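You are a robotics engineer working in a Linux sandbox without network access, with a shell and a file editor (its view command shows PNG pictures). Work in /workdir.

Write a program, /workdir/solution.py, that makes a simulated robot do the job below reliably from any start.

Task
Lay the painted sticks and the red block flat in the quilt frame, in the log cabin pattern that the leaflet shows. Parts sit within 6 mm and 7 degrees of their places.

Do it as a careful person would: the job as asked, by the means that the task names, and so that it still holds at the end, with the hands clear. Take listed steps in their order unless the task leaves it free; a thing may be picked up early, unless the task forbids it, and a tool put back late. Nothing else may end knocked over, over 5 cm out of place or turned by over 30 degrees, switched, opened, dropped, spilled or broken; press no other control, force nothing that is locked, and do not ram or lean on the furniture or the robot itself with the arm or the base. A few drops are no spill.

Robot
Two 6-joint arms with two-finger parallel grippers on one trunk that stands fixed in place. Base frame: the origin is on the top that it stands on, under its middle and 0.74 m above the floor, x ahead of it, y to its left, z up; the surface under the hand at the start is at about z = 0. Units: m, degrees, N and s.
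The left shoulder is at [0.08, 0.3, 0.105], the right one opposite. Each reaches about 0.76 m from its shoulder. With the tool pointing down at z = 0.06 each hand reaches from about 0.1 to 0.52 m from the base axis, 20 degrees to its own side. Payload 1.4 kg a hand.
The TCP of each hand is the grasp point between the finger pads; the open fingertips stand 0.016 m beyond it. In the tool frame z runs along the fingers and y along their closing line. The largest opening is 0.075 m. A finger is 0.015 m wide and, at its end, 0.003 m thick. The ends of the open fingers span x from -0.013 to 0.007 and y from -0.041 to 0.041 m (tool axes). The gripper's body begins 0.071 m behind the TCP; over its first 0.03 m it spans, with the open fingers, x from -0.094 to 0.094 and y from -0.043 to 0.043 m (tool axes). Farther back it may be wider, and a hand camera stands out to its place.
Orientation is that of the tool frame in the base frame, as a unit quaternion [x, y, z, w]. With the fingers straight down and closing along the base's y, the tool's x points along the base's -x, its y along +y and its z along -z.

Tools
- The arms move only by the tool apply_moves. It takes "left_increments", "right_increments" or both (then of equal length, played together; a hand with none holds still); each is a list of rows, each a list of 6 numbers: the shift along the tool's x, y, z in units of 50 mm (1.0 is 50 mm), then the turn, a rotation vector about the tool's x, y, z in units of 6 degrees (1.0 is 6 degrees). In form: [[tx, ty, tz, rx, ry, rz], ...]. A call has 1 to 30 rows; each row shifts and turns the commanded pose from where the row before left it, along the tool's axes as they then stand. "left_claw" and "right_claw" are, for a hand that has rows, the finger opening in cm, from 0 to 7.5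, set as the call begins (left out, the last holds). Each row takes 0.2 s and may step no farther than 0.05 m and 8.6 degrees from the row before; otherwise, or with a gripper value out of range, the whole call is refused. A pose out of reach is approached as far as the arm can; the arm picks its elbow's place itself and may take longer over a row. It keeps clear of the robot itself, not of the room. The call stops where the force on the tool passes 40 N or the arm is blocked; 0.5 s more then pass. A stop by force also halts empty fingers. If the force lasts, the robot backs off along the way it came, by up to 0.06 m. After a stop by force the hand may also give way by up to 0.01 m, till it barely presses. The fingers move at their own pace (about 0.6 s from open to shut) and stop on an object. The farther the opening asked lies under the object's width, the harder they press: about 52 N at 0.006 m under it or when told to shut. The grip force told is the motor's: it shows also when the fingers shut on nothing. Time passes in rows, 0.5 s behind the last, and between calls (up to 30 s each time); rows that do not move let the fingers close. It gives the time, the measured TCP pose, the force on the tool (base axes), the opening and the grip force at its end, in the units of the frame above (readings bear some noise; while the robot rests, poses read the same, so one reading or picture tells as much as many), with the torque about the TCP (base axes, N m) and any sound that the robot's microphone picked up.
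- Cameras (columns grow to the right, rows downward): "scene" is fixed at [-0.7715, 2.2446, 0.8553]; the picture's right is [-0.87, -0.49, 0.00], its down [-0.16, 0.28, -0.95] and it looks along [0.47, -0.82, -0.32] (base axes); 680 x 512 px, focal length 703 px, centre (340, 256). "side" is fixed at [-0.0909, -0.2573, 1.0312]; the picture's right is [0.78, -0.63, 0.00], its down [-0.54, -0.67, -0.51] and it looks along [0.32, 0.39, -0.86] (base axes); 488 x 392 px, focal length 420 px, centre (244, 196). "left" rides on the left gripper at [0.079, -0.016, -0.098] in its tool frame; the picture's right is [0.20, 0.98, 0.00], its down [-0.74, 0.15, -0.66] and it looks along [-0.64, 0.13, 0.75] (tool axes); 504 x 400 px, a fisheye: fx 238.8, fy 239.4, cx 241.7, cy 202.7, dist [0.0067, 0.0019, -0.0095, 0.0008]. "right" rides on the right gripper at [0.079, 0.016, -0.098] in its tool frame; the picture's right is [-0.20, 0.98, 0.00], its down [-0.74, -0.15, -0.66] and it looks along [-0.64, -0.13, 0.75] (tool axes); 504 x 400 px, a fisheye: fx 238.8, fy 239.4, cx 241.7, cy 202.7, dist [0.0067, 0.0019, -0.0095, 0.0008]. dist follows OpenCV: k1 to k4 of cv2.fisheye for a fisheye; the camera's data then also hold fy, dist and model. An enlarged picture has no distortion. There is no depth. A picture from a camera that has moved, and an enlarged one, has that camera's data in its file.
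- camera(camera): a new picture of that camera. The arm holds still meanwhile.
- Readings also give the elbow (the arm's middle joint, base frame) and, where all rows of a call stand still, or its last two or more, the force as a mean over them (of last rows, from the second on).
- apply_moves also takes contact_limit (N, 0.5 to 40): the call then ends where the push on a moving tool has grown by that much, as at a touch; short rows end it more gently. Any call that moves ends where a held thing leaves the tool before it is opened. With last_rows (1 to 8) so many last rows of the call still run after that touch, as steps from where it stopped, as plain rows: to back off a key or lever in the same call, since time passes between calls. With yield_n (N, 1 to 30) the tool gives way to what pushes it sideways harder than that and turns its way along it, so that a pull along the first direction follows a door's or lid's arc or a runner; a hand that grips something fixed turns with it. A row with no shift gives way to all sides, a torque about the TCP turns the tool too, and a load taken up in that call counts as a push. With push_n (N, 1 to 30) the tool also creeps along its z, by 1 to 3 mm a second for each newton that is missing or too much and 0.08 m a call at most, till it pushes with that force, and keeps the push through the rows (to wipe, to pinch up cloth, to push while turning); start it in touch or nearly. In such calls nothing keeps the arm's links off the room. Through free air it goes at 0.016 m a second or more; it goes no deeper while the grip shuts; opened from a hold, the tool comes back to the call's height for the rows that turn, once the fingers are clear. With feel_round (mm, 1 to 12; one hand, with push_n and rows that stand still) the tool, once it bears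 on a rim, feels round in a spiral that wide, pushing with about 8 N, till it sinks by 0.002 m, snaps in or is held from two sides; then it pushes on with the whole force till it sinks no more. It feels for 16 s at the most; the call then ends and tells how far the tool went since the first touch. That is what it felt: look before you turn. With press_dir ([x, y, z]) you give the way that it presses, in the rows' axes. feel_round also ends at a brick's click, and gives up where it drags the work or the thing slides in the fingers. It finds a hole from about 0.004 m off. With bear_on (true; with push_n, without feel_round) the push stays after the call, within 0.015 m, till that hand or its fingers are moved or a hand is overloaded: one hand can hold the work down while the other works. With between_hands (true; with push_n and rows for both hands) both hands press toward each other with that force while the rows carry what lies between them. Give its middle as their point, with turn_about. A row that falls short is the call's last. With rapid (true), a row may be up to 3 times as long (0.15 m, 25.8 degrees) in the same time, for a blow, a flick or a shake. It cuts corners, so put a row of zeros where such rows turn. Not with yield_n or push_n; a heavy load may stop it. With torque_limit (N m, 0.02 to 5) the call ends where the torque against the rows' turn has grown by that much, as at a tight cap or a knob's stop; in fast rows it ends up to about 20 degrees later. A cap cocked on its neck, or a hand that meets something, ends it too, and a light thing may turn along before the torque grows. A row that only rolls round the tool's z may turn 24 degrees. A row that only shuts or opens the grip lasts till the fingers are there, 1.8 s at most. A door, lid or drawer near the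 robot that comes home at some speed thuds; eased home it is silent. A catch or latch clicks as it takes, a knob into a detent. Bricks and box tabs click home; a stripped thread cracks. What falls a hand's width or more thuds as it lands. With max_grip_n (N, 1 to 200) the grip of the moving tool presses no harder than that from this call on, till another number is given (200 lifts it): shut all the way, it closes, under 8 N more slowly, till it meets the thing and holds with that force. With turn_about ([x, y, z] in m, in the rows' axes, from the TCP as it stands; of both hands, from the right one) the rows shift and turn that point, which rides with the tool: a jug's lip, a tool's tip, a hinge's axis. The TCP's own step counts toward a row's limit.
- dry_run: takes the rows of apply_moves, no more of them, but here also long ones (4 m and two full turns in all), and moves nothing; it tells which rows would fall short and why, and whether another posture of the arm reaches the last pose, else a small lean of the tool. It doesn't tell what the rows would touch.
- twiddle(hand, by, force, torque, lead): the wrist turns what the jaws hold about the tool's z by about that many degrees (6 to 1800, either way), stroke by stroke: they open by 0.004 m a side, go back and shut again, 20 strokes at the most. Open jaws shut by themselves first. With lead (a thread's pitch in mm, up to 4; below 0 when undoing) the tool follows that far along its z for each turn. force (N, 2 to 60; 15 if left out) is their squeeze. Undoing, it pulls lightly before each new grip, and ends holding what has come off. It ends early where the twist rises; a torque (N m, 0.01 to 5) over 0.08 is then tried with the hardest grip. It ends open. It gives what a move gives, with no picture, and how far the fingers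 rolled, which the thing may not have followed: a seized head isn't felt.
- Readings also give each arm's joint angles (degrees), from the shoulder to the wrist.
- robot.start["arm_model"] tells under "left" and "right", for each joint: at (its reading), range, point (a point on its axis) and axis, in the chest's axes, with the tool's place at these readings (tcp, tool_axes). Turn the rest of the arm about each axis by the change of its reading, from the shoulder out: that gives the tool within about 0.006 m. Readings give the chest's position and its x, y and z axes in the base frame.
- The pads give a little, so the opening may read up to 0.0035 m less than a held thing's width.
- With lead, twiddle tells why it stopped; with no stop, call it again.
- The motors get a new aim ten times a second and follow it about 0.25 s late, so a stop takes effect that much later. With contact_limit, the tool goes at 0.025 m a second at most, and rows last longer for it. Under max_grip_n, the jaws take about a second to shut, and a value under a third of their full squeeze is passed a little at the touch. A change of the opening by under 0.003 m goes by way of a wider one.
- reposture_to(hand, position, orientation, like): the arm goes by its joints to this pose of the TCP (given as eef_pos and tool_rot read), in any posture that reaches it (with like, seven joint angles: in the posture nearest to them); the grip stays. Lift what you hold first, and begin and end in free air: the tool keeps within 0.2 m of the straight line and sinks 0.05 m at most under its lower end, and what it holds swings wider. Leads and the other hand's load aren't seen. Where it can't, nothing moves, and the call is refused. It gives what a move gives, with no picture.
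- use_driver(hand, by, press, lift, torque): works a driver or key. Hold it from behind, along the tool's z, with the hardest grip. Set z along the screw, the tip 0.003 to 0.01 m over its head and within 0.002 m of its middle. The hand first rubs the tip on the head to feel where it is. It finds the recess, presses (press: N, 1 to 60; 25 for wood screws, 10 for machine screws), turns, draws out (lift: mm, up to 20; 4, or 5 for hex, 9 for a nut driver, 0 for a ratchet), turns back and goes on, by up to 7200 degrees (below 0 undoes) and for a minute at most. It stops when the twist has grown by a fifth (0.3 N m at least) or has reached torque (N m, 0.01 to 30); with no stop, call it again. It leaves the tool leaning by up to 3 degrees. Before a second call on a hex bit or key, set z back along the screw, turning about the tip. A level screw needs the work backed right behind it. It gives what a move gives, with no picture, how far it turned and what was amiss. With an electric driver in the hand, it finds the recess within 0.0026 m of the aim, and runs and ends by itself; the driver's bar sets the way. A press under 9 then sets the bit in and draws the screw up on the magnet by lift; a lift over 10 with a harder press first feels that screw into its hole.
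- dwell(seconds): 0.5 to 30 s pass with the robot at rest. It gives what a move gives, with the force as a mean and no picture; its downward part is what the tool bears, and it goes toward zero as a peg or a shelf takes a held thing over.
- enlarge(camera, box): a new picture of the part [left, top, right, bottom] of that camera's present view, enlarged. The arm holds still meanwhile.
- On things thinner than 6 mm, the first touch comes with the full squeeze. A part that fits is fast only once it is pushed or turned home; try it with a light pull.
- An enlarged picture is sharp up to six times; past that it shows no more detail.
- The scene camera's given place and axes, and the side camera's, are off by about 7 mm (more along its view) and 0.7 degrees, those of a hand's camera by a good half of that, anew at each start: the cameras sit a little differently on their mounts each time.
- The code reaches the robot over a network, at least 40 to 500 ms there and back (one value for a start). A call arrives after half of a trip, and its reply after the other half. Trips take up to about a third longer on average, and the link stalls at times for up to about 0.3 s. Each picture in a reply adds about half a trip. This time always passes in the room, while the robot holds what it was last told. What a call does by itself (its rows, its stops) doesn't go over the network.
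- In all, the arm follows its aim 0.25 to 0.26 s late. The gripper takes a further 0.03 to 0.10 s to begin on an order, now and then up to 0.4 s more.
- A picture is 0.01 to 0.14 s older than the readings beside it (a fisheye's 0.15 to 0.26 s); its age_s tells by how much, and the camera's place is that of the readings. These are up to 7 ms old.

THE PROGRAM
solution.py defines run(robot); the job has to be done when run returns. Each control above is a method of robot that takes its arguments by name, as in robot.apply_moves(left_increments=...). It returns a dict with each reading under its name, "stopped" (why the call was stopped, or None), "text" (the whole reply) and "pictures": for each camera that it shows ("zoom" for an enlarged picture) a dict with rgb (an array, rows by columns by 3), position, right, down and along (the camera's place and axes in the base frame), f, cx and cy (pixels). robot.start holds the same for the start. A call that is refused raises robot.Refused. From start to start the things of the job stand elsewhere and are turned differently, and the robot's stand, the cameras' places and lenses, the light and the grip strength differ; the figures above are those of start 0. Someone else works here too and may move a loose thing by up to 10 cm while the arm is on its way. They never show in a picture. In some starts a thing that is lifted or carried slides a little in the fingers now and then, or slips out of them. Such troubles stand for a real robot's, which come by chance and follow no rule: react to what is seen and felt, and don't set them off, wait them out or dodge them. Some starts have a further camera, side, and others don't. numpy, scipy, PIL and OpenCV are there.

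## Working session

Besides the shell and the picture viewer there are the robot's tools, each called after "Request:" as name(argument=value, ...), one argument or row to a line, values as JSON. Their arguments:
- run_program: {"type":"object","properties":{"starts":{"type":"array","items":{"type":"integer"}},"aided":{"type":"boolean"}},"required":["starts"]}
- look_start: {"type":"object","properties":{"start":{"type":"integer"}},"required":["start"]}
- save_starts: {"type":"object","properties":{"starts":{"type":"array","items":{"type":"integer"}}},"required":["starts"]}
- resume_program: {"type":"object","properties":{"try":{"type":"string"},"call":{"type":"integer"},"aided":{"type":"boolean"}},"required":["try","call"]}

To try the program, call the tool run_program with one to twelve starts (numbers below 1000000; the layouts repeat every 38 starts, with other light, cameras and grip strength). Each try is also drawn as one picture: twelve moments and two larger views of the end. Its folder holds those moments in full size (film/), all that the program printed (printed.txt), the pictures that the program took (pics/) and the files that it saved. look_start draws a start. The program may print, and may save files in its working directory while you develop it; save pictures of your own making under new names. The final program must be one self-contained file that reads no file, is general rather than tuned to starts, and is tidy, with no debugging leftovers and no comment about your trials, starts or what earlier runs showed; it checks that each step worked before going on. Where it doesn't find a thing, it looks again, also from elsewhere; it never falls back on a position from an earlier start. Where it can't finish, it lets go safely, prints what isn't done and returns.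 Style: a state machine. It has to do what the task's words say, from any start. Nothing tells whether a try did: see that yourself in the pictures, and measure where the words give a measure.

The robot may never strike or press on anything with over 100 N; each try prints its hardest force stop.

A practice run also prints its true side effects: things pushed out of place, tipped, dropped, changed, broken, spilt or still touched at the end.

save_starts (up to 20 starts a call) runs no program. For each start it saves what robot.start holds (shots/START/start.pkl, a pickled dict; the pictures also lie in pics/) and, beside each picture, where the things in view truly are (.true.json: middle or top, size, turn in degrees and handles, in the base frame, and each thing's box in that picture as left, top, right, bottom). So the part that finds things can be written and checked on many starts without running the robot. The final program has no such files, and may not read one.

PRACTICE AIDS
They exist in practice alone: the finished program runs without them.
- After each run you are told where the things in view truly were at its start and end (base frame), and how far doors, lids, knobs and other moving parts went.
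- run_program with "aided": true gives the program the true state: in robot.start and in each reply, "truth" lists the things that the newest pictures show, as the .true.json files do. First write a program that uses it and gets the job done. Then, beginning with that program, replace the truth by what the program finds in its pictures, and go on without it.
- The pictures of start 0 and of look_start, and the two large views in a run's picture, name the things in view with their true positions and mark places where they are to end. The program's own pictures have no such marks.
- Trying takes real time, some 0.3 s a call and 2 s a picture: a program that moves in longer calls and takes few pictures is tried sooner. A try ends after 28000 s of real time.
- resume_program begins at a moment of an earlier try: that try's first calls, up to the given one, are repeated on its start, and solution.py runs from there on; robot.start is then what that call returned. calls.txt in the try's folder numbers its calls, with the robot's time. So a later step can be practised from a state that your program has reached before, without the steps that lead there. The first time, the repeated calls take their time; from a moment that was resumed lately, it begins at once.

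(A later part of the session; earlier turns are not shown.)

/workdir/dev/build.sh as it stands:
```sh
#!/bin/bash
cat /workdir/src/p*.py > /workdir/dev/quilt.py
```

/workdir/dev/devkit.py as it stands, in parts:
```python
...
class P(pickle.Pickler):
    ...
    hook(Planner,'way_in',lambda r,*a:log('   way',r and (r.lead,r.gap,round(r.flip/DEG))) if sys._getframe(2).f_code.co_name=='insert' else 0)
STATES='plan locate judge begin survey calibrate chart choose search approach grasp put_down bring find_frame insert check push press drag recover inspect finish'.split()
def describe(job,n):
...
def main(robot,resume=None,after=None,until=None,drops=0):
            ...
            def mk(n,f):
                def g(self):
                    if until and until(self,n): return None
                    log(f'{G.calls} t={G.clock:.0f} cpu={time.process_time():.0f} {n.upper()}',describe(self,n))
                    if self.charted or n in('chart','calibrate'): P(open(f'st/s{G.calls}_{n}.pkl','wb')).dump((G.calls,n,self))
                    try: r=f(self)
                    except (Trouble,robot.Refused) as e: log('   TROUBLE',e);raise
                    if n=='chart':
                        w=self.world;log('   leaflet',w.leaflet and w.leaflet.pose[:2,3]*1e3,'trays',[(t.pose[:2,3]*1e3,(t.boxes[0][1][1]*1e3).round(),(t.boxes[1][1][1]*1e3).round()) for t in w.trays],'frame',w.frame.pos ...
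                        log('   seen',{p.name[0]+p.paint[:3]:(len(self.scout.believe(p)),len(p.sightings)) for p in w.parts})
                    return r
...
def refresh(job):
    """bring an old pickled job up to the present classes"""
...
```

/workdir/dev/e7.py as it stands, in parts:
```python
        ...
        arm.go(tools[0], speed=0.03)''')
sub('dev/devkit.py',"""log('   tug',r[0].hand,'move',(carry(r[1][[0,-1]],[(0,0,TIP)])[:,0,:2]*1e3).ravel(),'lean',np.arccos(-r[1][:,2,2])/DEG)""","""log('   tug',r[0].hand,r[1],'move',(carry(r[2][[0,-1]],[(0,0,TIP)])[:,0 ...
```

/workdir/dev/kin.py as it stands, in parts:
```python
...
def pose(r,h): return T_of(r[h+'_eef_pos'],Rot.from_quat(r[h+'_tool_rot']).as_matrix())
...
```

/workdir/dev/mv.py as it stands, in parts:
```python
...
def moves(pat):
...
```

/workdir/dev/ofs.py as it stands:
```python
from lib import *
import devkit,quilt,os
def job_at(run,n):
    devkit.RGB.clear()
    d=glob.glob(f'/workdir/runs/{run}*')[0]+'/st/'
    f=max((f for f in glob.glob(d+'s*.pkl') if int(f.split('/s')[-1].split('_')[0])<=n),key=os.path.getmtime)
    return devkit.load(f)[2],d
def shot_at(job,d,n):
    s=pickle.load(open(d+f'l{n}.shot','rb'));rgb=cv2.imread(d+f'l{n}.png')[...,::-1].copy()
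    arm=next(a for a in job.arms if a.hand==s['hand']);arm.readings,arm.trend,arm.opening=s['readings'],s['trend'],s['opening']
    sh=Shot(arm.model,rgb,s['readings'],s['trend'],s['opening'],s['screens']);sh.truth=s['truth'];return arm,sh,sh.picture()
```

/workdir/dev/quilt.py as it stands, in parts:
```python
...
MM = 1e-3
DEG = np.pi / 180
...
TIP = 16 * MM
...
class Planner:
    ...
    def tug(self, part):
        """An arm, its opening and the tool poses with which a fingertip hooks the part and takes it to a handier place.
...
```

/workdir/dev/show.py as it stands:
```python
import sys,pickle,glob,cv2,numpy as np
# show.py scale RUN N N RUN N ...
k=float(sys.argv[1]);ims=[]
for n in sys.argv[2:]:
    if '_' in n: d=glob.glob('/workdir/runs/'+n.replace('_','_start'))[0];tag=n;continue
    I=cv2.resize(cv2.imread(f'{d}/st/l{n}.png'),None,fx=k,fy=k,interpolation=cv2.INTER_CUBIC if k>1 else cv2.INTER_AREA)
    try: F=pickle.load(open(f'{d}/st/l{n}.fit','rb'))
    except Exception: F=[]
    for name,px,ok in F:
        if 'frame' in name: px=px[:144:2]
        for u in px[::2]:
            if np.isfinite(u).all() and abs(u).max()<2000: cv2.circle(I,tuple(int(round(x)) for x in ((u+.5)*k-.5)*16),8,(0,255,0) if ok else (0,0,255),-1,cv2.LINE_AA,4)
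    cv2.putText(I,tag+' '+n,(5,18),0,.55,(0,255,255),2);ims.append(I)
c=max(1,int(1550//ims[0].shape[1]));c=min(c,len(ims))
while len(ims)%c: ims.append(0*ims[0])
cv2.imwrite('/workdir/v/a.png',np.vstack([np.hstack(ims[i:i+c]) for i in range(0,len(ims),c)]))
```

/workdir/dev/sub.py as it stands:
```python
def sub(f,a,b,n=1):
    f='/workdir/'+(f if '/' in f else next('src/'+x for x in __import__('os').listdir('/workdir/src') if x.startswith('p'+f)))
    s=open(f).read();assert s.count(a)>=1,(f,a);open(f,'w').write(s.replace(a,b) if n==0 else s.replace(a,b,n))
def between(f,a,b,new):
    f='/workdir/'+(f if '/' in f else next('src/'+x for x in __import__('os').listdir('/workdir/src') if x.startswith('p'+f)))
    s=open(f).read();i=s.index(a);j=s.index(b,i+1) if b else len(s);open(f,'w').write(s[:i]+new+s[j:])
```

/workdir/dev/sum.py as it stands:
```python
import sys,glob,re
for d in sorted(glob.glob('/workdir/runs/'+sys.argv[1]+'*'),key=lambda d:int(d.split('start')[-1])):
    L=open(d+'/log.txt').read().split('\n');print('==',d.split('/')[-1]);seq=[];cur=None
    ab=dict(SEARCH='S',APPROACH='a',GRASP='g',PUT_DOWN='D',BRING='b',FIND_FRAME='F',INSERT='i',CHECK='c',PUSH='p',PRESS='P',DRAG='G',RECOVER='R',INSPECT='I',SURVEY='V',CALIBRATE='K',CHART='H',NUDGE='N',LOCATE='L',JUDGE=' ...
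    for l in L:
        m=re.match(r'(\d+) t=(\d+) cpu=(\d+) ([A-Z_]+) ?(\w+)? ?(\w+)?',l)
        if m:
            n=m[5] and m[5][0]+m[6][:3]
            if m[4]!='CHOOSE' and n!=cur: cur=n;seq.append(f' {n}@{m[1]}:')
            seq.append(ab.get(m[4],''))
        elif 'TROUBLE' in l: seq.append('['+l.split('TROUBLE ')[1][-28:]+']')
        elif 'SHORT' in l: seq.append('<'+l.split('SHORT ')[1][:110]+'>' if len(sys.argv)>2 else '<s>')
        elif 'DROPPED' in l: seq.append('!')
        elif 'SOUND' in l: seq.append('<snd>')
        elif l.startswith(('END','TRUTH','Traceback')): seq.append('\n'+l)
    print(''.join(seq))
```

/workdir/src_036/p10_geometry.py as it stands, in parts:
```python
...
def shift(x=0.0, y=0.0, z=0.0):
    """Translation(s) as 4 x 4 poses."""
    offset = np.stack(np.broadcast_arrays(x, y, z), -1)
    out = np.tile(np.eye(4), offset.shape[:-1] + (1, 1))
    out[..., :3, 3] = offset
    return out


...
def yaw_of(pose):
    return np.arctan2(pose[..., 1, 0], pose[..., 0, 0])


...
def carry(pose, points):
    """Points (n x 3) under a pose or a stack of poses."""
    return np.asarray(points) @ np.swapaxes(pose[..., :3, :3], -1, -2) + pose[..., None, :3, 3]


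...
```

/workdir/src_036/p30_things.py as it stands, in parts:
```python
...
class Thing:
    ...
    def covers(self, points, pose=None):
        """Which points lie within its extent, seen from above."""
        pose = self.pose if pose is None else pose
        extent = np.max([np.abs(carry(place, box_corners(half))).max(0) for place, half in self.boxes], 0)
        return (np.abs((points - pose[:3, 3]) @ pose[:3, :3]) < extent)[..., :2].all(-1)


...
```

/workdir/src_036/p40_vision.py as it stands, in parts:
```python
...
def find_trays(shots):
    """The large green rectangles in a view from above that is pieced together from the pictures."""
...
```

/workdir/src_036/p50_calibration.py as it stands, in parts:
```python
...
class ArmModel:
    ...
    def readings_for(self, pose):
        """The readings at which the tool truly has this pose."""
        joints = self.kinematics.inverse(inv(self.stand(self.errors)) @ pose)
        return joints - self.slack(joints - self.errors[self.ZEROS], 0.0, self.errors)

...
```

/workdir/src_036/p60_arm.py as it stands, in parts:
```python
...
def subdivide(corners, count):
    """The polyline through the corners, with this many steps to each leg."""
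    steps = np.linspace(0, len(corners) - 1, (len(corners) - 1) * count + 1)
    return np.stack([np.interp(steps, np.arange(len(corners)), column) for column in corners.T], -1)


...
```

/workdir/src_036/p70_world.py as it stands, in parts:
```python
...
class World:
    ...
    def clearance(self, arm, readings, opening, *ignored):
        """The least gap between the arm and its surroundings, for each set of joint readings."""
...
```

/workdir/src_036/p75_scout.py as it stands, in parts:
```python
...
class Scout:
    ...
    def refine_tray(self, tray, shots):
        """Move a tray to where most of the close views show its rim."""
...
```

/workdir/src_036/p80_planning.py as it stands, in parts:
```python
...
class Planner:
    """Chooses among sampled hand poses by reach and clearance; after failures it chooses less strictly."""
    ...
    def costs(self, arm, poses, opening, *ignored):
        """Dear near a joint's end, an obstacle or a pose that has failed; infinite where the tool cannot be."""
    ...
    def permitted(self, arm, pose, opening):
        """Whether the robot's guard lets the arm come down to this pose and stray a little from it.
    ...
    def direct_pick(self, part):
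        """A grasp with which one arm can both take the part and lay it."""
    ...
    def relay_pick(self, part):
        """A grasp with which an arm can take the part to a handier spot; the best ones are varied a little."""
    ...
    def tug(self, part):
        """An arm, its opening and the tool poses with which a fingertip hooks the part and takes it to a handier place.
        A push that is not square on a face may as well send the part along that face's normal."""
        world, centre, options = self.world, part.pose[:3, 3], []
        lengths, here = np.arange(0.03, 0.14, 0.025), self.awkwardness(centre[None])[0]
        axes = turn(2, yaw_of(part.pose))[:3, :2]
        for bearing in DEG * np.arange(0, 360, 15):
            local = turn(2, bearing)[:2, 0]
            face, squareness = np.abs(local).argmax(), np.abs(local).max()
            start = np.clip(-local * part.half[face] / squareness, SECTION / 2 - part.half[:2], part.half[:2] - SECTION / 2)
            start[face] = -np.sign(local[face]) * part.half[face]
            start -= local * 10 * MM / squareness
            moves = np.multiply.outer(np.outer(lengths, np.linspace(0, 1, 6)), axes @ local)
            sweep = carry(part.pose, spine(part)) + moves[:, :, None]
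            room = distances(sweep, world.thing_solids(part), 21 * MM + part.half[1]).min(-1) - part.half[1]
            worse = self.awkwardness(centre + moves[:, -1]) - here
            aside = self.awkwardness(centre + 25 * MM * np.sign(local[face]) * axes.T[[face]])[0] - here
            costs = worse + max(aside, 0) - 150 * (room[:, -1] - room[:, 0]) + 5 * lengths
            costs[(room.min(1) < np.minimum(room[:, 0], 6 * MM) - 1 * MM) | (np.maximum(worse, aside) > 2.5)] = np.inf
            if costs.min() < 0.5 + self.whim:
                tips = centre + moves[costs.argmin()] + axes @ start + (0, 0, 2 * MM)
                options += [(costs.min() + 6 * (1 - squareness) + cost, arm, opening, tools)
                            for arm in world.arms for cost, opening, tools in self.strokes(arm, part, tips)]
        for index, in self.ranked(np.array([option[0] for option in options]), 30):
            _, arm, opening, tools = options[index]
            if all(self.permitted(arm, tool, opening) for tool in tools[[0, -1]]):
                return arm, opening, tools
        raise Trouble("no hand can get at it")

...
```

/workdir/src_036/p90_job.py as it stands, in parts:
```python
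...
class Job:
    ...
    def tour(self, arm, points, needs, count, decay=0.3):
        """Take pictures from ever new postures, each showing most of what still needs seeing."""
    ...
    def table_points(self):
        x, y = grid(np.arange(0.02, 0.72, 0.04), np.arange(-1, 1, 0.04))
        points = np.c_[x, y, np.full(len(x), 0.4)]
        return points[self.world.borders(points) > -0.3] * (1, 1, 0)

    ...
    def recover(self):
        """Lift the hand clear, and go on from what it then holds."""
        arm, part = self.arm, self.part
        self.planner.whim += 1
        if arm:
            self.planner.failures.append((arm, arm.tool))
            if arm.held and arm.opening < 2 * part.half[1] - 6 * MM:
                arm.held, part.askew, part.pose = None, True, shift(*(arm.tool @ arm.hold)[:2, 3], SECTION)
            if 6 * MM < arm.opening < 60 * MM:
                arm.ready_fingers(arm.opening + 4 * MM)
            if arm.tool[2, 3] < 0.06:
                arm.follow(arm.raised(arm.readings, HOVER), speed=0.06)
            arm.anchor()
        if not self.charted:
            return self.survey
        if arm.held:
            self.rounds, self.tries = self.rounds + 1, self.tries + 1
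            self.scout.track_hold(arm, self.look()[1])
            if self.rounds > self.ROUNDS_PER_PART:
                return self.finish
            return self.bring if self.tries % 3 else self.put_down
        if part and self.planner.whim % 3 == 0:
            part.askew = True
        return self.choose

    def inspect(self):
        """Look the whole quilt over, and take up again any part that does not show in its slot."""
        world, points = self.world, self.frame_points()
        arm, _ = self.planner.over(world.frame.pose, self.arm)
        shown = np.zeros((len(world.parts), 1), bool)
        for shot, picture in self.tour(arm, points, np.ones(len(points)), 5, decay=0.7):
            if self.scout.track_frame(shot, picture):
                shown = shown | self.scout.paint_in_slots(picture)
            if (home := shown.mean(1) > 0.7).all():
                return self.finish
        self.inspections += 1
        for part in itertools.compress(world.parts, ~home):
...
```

```bash
cd /workdir; cat src/p75_scout.py; grep -n "def find_trays" -A48 src/p40_vision.py
```

```text
# --------------------------------------------------------------------------- finding things

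def spread(x, y, z, roll, pitch, yaw):
    """How unsure a guess is, in mm and degrees."""
    return np.r_[MM * np.array([x, y, z]), DEG * np.array([roll, pitch, yaw])]


def squared(part, hold):
    """A part's pose in the tool, with y across the pads, once they have centred it and turned it flat."""
    if part.is_block and abs(hold[1, 0]) > abs(hold[1, 1]):
        hold = hold @ turn(2, np.pi / 2)
    side = hold[:3, 1] * np.sign(hold[1, 1])
    out = from_vector(np.r_[0, 0, 0, np.cross(side, (0, 1, 0))]) @ hold
    out[1, 3] = 0.0
    return out


def mean_of(values, weights):
    """The weighted mean of each row's finite values."""
    weights = weights * np.isfinite(values)
    return (np.nan_to_num(values) * weights).sum(-1) / (weights.sum(-1) + 1e-6)


def median_of(values, weights):
    order = np.argsort(values)
    return values[order[np.searchsorted(np.cumsum(weights[order]), weights.sum() / 2)]]


class Scout:
    """Turns pictures into beliefs about where the things are."""

    def __init__(self, world):
        self.world = world

    def sight_frame(self, shot, picture, rough=False):
        """Search the whole picture for the frame."""
        frame = self.world.frame
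        guesses = [guess for guess in picture.guesses(frame, 0.0, 6 * MM) if guess[0] > 0.05]
        for score, guess in sorted(guesses, key=lambda guess: -guess[0])[:2]:
            if np.linalg.norm(guess[:3, 3] - picture.camera[:3, 3]) < 0.55 and guess[0, 3] < 0.5:
                doubt, reach = (spread(40, 40, 25, 4, 4, 8), 40) if rough else (spread(20, 20, 3, 0.8, 0.8, 5), 15)
                fit = picture.fit(frame, guess, doubt, reach, shot.screens + self.held_solids())
                if fit.firm(0.55) if self.world.laid else fit.good():
                    return Sighting(frame, shot, picture, fit, 0.0, score)

    def held_solids(self):
        return [solid for arm in self.world.arms if arm.held for solid in arm.held.solids(arm.tool @ arm.hold)]

    def place_frame(self, pose, heading=0.0):
        """Believe in this pose of the frame; while it is empty, any side may be taken for the first."""
        world = self.world
        world.frame.pose = pose @ turn(2, heading + wrap(yaw_of(pose) - heading, world.frame.period) - yaw_of(pose))
        if world.frame_home is None or np.abs(to_vector(inv(world.frame_home) @ world.frame.pose)[:2]).max() > 0.03:
            world.frame_home = world.frame.pose

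    def track_frame(self, shot, picture):
        """Refresh the frame's pose; tells whether the picture shows it well enough."""
        world = self.world
        guess = flat_pose(*world.frame.pose[:2, 3], yaw_of(world.frame.pose))
        others = world.thing_solids(world.frame, *[arm.held for arm in world.arms]) + self.held_solids()
        fit = picture.fit(world.frame, guess, spread(6, 6, 1.2, 0.5, 0.5, 3), 12, shot.screens + others)
        found = fit if fit.firm(0.62) else self.sight_frame(shot, picture) or fit.firm(0.45) and fit
        if found:
            self.place_frame(found.pose, yaw_of(guess))
        return bool(found)

    def refine_tray(self, tray, shots):
        """Move a tray to where most of the close views show its rim."""
        views = [(shot, shot.picture()) for shot in shots]
        for reach in (16, 8):
            fits = [picture.fit(tray, tray.pose, spread(8, 8, 0.6, 0.2, 0.2, 2), reach, shot.screens)
                    for shot, picture in views]
            moves = np.array([to_vector(inv(tray.pose) @ fit.pose) for fit in fits])
            weights = np.sqrt([np.abs(np.diag(fit.weight)) for fit in fits])
            tray.pose = tray.pose @ flat_pose(*(median_of(moves[:, k], weights[:, k]) for k in (0, 1, 5)))

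    def sight_parts(self, shot, picture, parts):
        """Search the whole picture for parts that lie flat; a patch counts for one part only."""
        world, eye, found = self.world, picture.camera[:3, 3], []
        screens = shot.screens + world.thing_solids(*world.trays, *world.parts)
        for part in parts:
            for score, guess in picture.guesses(part, part.rest + TRAY_FLOOR / 2, 2.5 * MM):
                if score < 0.12 or np.linalg.norm(guess[:3, 3] - eye) > 0.6:
                    continue
                height = part.rest + world.floor(guess[:3, 3])
                guess[:3, 3] += (guess[:3, 3] - eye) * (height - guess[2, 3]) / (guess[2, 3] + part.rest - eye[2])
                guess[2, 3] = height
                fit = picture.fit(part, guess, spread(4, 4, 2.5, 0.6, 0.6, 4), 5, screens)
                if any(laid.covers(fit.pose[:3, 3], world.frame.pose @ laid.slot) for laid in world.laid):
                    continue
                if part.paint == FLOOR_PAINT and world.frame.covers(fit.pose[:3, 3]):
                    continue
                if fit.good(4, 0.8) or fit.good(3, 0.7) and world.in_lane(part, fit.pose):
                    score = picture.agreement(part, fit.pose[None], 2.5 * MM)[0] * fit.support.min()
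                    found.append(Sighting(part, shot, picture, fit, height, max(score, 0.01)))
        return [each for each in found if not any(
            other.score > each.score and other.thing.paint == each.thing.paint
            and other.thing.covers(each.pose[:3, 3], other.pose) for other in found)]

    def believe(self, part):
        """Settle on the place that most of the part's sightings agree on; gives those sightings."""
        if not part.sightings:
            part.pose = None
            return []
        centres = np.array([each.pose[:3, 3] for each in part.sightings])
        agree = np.linalg.norm(centres[:, None] - centres, axis=-1) < 15 * MM
        votes = agree @ [each.merit for each in part.sightings]
        backers = list(itertools.compress(part.sightings, agree[votes.argmax()]))
        part.pose = max(backers, key=lambda each: each.merit).pose
        return backers

    def doubt(self, part):
        """Give up the place believed in."""
        backers = self.believe(part)
        part.sightings = [each for each in part.sightings if each not in backers]
        self.believe(part)

    def scan(self, shot, picture):
        """Note all loose parts that the picture shows; what is seen from close by outweighs the past."""
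        held = [arm.held for arm in self.world.arms]
        found = self.sight_parts(shot, picture, [part for part in self.world.loose() if part not in held])
        for sighting in found:
            for older in sighting.thing.sightings:
                older.merit *= 0.05 if sighting.range < 0.3 else 0.7
            sighting.thing.sightings.append(sighting)
            sighting.thing.askew = False
            self.believe(sighting.thing)
        return [sighting.thing for sighting in found]

    def track_part(self, shot, picture, part, guess):
        """Look for the part close to a guess; tells whether it is there."""
        others = shot.screens + self.world.thing_solids(part)
        fit = picture.fit(part, guess, spread(3, 3, 2, 1, 1, 3), 7, others)
        found = fit.good(3, 0.7) or fit.good(2, 0.85) and part.paint == DARK_PAINT
        if found:
            part.pose = fit.pose
        return found

    def match(self, part, poses, views):
        """How well the part's box in each pose fits its paint in all views, and keeps out of other things."""
        edges = np.array([signs for signs in itertools.product((-1, 0, 1), repeat=3) if np.count_nonzero(signs) == 2])
        signs = np.repeat(edges, 6, 0)
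        unit = signs + (signs == 0) * np.tile(np.linspace(-0.9, 0.9, 6), len(edges))[:, None]
        inner, outer = (carry(poses, unit * part.half + signs * step) for step in (-2.5 * MM, 2.5 * MM))
        lit = np.where((poses[:, None, 2, :3] * signs).max(-1) > 0.6, 1, 0.1)
        total, weight = 0.0, 4.0
        for picture, paint in views:
            eyes = (inv(poses) @ picture.camera)[:, None, :3, 3]
            rim = (signs * eyes > part.half).sum(-1) == 1
            inside, outside = (sample(paint, picture.project(points)) for points in (inner, outer))
            near = np.isfinite(inside).mean(1) ** 2 / (eyes[:, 0] ** 2).sum(-1)
            total = total + near * (mean_of(inside, lit) - mean_of(outside, rim))
            weight = weight + near
        sunk = np.minimum(distances(inner, self.world.thing_solids(part), 0.0), inner[..., 2] - self.world.floor(inner))
        return total / weight + 100 * sunk.mean(1) + 20 * sunk.min(1)

    def hunt(self, part, views, misses, random):
        """Find the part in several views however it lies, by breeding poses from its patches of paint.
        Places that have proved empty are left out, and the frame unless the part has been near it.
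        Gives the best match and its pose."""
        poses = np.reshape([pose for _, picture in views for height in (12 * MM, 30 * MM)
                            for score, pose in picture.guesses(part, height, 2.5 * MM) if score > 0.03], (-1, 4, 4))
        poses = poses[self.world.on_table(poses[:, :3, 3])]
        for place in misses:
            poses = poses[np.linalg.norm(poses[:, :3, 3] - place, axis=1) > 0.04]
        if not self.world.near_frame(part.last_place):
            poses = poses[~self.world.frame.covers(poses[:, :3, 3])]
        if not len(poses):
            return 0.0, None
        views = [(picture, picture.share_of(part.paint)) for _, picture in views]
        for twin, place in self.world.twins(part):
            skin = carry(place, (spine(twin)[:, None] + box_corners(np.full(3, twin.half[1] + 2 * MM))).reshape(-1, 3))
            for picture, paint in views:
                cv2.fillConvexPoly(paint, cv2.convexHull(picture.project(skin).astype(np.int32)), np.nan)
        scales = np.r_[6 * MM, 6 * MM, 6 * MM, 12 * MM / part.half[[1, 0]], 4 * MM / part.half[0]]
        for keep, scale in zip(np.geomspace(200, 8, 12).astype(int), np.geomspace(1, 0.1, 12)):
            steps = scale * scales * random.normal(size=(1500, 6)) * (random.random((1500, 6)) < 0.7)
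            poses = np.vstack([poses, poses[random.integers(len(poses), size=len(steps))] @ from_vector(steps)])
            matches = self.match(part, poses, views)
            poses = poses[np.argsort(-matches)[:keep]]
        alike = poses[0] @ turn(0, np.arange(0, 2 * np.pi, np.pi if part.is_block else np.pi / 2))
        return matches.max(), alike[alike[:, 2, 2].argmax()]

    def paint_in_slots(self, picture):
        """For some spots (columns) on each part's slot (rows), whether the part's paint shows there."""
        shown = []
        for part in self.world.parts:
            spots = np.vstack([spine(part) + (0, side * (part.half[1] - 5 * MM), part.half[2]) for side in (-1, 1)])
            pixels = picture.project(carry(self.world.frame.pose @ part.slot, spots))
            shown.append(sample(picture.share_of(part.paint), pixels[None])[0] > 0.3)
        return np.array(shown)

    def track_hold(self, arm, picture):
        """Refresh how the held part sits in the fingers, where it may have slid or drooped."""
        part, eye, guess = arm.held, picture.camera[:3, 3], arm.tool @ arm.hold
        outlines = [Outline(*part.half, part.paint, ROUNDING, depth) for depth in (0.0, SECTION)]
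        shape = Thing(part.name, outlines, part.boxes)
        # Its edges cannot be told from its twin's; a small copy of that, close to the eye, blanks them out.
        twins = [(shift(*0.8 * (eye - pose[:3, 3])) @ pose, 0.2 * (twin.half + 3 * MM))
                 for twin, pose in self.world.twins(part)]
        fit = picture.fit(shape, guess, spread(3, 0.7, 0.7, 0.7, 0.6, 0.6), 6, twins)
        slid = picture.fit(shape, guess, spread(10, 1, 2, 1, 6, 1), 20, twins)
        if slid.good(3, 0.65) and slid.support.sum() > fit.support.sum() + 0.8:
            fit = slid
        if fit.good(2, 0.55):
            arm.hold = inv(arm.tool) @ fit.pose

    def view_quality(self, arm, readings, points, opening):
        """How well the camera shows each point (columns) from each posture (rows), from 0 to 1."""
        model = arm.model
        cameras = model.tool(readings) @ model.mount()
        pixels = model.lens.project(carry(inv(cameras), points))
        covered = cv2.dilate(model.blind_spot(opening).astype(np.float32), np.ones((9, 9)), borderValue=1)
        rays = cameras[:, None, :3, 3] - points
        ranges = np.linalg.norm(rays, axis=-1)
        return (sample(covered, pixels) < 0.5) * np.minimum(0.25 / ranges, 1) * np.sqrt(np.abs(rays[..., 2]) / ranges)


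248:def find_trays(shots):
249-    """The large green rectangles in a view from above that is pieced together from the pictures."""
250-    cell, corner = 3 * MM, np.array([0.0, -1.0])
251-    places = corner + cell * np.stack(np.meshgrid(np.arange(250), np.arange(667)), -1)
252-    points = np.dstack([places, np.full(places.shape[:2], TRAY_TOP - 3 * MM)])
253-    votes = np.zeros(places.shape[:2])
254-    for shot in shots:
255-        picture = shot.picture()
256-        warmth, green, _ = np.moveaxis(sample(picture.tones, picture.project(points)) - TONES["grey"], -1, 0)
257-        weight = picture.camera[2, 3] ** 4 / ((points - picture.camera[:3, 3]) ** 2).sum(-1) ** 4
258-        plain = (np.abs(warmth) < 1.2) & (np.abs(green) < 2.2)
259-        votes += np.where(plain, weight * np.clip(green - 0.6, -0.5, 0.5), 0)
260-    mask = cv2.morphologyEx((votes > 0).astype(np.uint8), cv2.MORPH_OPEN, np.ones((3, 3)))
261-    trays = []
262-    for contour in cv2.findContours(mask, cv2.RETR_EXTERNAL, cv2.CHAIN_APPROX_NONE)[0]:
263-        centre, size, angle = cv2.minAreaRect(contour)
264-        if np.abs(cell * np.sort(size)[::-1] / 2 - TRAY_HALF).max() < 30 * MM:
265-            trays.append(make_tray(flat_pose(*corner + cell * np.array(centre), DEG * (angle + 90 * np.argmax(size)))))
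266-    return trays
267-
268-
```

```bash
cd /workdir; python dev/show.py 1 037_147 784 792 800; cd dev; cat > t82.py <<'E'
from ofs import *
np.set_printoptions(precision=1,suppress=True,linewidth=200)
Planner.permitted=lambda s,*a:True
job,d=job_at(sys.argv[1],int(sys.argv[2]));devkit.refresh(job);w=job.world;P=job.planner;p=job.part
for k in range(int(sys.argv[3])):
    t0=time.time();print(p.name,p.pose[:3,3]*1e3,yaw_of(p.pose)/DEG,P.whim)
    k=P.direct_pick(p) or P.relay_pick(p)
    if k: print('  pick',k.arm.hand,k.direct);break
    try:
        r=P.tug(p);print('   tug',r[0].hand,r[1],'%.1fs'%(time.time()-t0),'lean',np.arccos(-r[2][:,2,2])/DEG);tips=carry(r[2][[0,-1]],[(0,-r[1]/2,TIP),(0,r[1]/2,TIP)]);print('     ',*(tips*1e3).reshape(2,-1))
        p.pose=shift(*(tips[1]-tips[0]).mean(0)*(1,1,0))@p.pose
    except Trouble as e: print('  ',e);P.whim+=1
E
cat > e11.py <<'E'
from sub import *
sub('80','''np.outer(lengths, np.linspace(0, 1, 6))''','''np.outer(lengths, np.linspace(0, 1, 26))''')
sub('80','''tips = centre + moves[costs.argmin()] + axes''','''tips = centre + moves[costs.argmin(), ::5] + axes''')
sub('80','''            if all(self.permitted(arm, tool, opening) for tool in tools[[0, -1]]):
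''','''            gaps = world.clearance(arm, subdivide(arm.model.readings_for(tools), 5), opening, part)
            if gaps.min() > -1 * MM and all(self.permitted(arm, tool, opening) for tool in tools[[0, -1]]):
''')
E
python e11.py; ./build.sh; python t82.py 037_start147 779 4
```

```text
short teal stick [519.3  17.4   7.7] 88.92127196197391 0
   tug left 0.0 24.5s lean [10.1 13.  19.  22.  25.  31. ]
      [517.4  54.3   9.7 517.4  54.3   9.7] [548.6 -71.9   9.7 548.6 -71.9   9.7]
short teal stick [ 550.6 -108.8    7.7] 88.92127196197391 0
  pick right False
```

View /workdir/v/a.png

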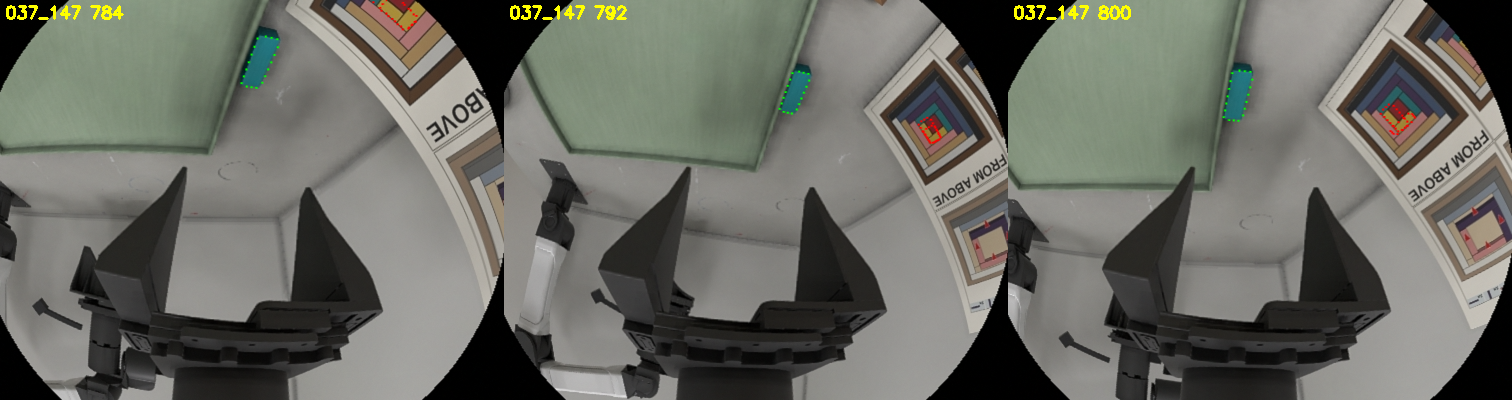

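```bash
cd /workdir/dev; cat sol_resume.py; cat > e12.py <<'E'
from sub import *
sub('90','''        if part and self.planner.whim % 3 == 0:
            part.askew = True
        return self.choose
''','''        if part and self.planner.whim % 3 == 0:
            part.askew = True
        return self.review if self.planner.whim % 6 == 4 else self.choose

    def review(self):
        """See anew where the trays stand, for one may have been pushed."""
        points = self.table_points()
        needs = np.ones(len(points))
        shots = [shot for arm in self.arms for shot, _ in self.tour(arm, points, needs, 7)]
        for seen, tray in itertools.product(find_trays(shots), self.world.trays):
            if tray.covers(seen.pose[:3, 3]):
                tray.pose = seen.pose
                self.scout.refine_tray(tray, shots)
        return self.choose
''')
sub('dev/devkit.py',"drag recover inspect","drag recover review inspect")
sub('dev/devkit.py',"                    if n=='chart':\n","                    if n in('chart','review'):\n")
sub('dev/devkit.py',"[(t.pose[:2,3]*1e3,(t.boxes[0][1][1]*1e3).round(),(t.boxes[1][1][1]*1e3).round()) for t in w.trays]","[(t.pose[:2,3]*1e3,round(yaw_of(t.pose)/DEG)) for t in w.trays]")
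E
python e12.py; ./build.sh; ls ../runs/037_start147/st | grep -E "^s(8[0-9][0-9]|9[01][0-9])_" | tr '\n' ' '; python sum.py 037 2>/dev/null | head -3; cd ..; python dev/sum.py 037 | sed -E 's/ [a-z]{4}@[0-9]+:(agD)?agbicpc\b//g' | cut -c1-300
```

```text
import sys,glob
sys.path.insert(0,'/workdir/dev')
import devkit
from quilt import *
SPECS=[('020_start44',934,'insert'),('020_start44',954,'check'),('020_start48',910,'insert'),('020_start48',930,'check'),('020_start39',762,'plan'),('020_start38',1102,'plan')]
def run(robot):
    def gap(s):
        job=devkit.load(f'/workdir/runs/{s[0]}/st/s{s[1]}_{s[2]}.pkl')[2]
        return sum(np.abs(a.kinematics.read(robot.start,a.hand)-a.readings).sum() for a in job.arms)
    s=min(SPECS,key=gap);print(s,gap(s));devkit.RGB.clear()
    devkit.main(robot,resume=f'/workdir/runs/{s[0]}/st/s{s[1]}_{s[2]}.pkl',until=lambda job,n:job.troubles>8 or job.rounds>14)
s800_grasp.pkl s806_recover.pkl s809_choose.pkl s809_plan.pkl s813_approach.pkl s817_grasp.pkl s825_recover.pkl s828_choose.pkl s828_drag.pkl s828_plan.pkl s850_choose.pkl s850_plan.pkl s857_approach.pkl s862_grasp.pkl s869_recover.pkl s872_choose.pkl s872_locate.pkl s891_judge.pkl s891_plan.pkl s897_approach.pkl s902_grasp.pkl s909_recover.pkl s912_choose.pkl s912_drag.pkl s912_plan.pkl == 037_start79
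VKH lbla@120:agbic<s><s>pc sbla@186:agbi[its first end did not dip in]Rbicp<s>[t arm fell short of its mark]Rcpcpc lwhi@272:agbi[frame does not show below it]Rbicpc swhi@330:agDagbicpc lblu@407:agbicp<s>[t arm fell short of its mark]Rcpc sblu@471:agbic<s>pc lbei@518:agbicpc sbei@564:agbicpc lpur@612:agbicpc spur@660:agbicpc lpin@711:ag[0 mm, which is not its width]Raagbicpc spin@785:agbic<s>pc ltea@835:agbicpc stea@905:agDagbicpc lyel@980:agbicpc syel@1051:agbicpc rblo@1099:agDagbicPcI
END 1184 1888.8 laid 17 troubles 5
== 037_start79
VKH lbla@120:agbic<s><s>pc sbla@186:agbi[its first end did not dip in]Rbicp<s>[t arm fell short of its mark]Rcpcpc lwhi@272:agbi[frame does not show below it]Rbicpc lblu@407:agbicp<s>[t arm fell short of its mark]Rcpc sblu@471:agbic<s>pc lpin@711:ag[0 mm, which is not its width]Raagbicpc spin@785:ag
END 1184 1888.8 laid 17 troubles 5
== 037_start80
VKH sblu@367:ag[ngers came down on something]RaaSag[pose is now the measured one]RLagbicpc lpin@694:SaGagDagbicpc rblo@1047:agbicPcI
END 1107 1847.8 laid 17 troubles 2
== 037_start81
VKH spur@565:ag[ngers came down on something]Ragbicpc rblo@946:agbicPcI
END 1003 1576.5 laid 17 troubles 1
== 037_start82
VKH lbla@118:agbicagbicpc lbei@460:agbicpcpc rblo@1039:agbicPcI
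END 1100 1632.4 laid 17 troubles 0
== 037_start113
VKH swhi@272:GGSGaagDagbicpc lyel@898:Gaagbicpc rblo@1023:agDagbicPcI
END 1106 1977.9 laid 17 troubles 0
== 037_start116
VKH sbla@168:agbi[its first end did not dip in]Rbicpcpc lwhi@250:Sagbicpc sblu@398:GagDagbicpc rblo@1001:agDagbicPcI
END 1081 1753.3 laid 17 troubles 1
== 037_start126
VKH lpin@608:SGag[the left arm has no free way]RagDagbicpc ltea@795:Gagbicpc rblo@1042:agbicPcI
END 1099 1742.1 laid 17 troubles 1
== 037_start128
VKH sbla@169:ag[ngers came down on something]Raagbicpc lwhi@250:Gagbicpc lpur@563:Gagbicpc rblo@1044:agbi[its first end did not dip in]RbicPcI
END 1117 1807.7 laid 17 troubles 2
== 037_start132
VKH spin@721:ag[ngers came down on something]RagDagbicpc rblo@1055:agbicPcI
END 1113 1717.9 laid 17 troubles 1
== 037_start136
VKH spur@584:agDag[0 mm, which is not its width]Raagbicpc lyel@873:GagDagbicPcpc rblo@1018:agbicPcI
END 1073 1661.8 laid 17 troubles 1
== 037_start147
VKH sbla@168:a<s>Sagbicpc stea@779:Gag[2 mm, which is not its width]Rag[2 mm, which is not its width]RGag[ngers came down on something]RLag[ngers came down on something]RGag[ngers came down on something]Rag[1 mm, which is not its width]RLGag[1 mm, which is not its width]Rag[1 mm, which is not its wi
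END 1091 1784.5 laid 13 troubles 9
== 037_start190
VKH sbei@449:SGagDagbicpc spur@622:agbic<s>pc syel@918:GagDagbicpc rblo@1008:GagD[pose is now the measured one]RLagDagbicPcI
END 1135 1742.6 laid 17 troubles 1
```

```bash
cd /workdir; ls; wc -l src/*.py dev/quilt.py solution.py; cat solution.py; cat dev/build.sh
```

```text
dev
pics
runs
shots
solution.py
src
src_020
src_032
src_036
start0
v
    10 src/p00_head.py
    89 src/p10_geometry.py
    85 src/p20_kinematics.py
   121 src/p30_things.py
   268 src/p40_vision.py
   172 src/p50_calibration.py
   158 src/p60_arm.py
   171 src/p70_world.py
   218 src/p75_scout.py
   346 src/p80_planning.py
   509 src/p90_job.py
  2147 dev/quilt.py
     5 solution.py
  4299 total
import sys
sys.path.insert(0,'/workdir/dev')
import devkit
def run(robot):
    devkit.main(robot,until=lambda job,n:job.troubles>16 or job.rounds>14)
#!/bin/bash
cat /workdir/src/p*.py > /workdir/dev/quilt.py
```

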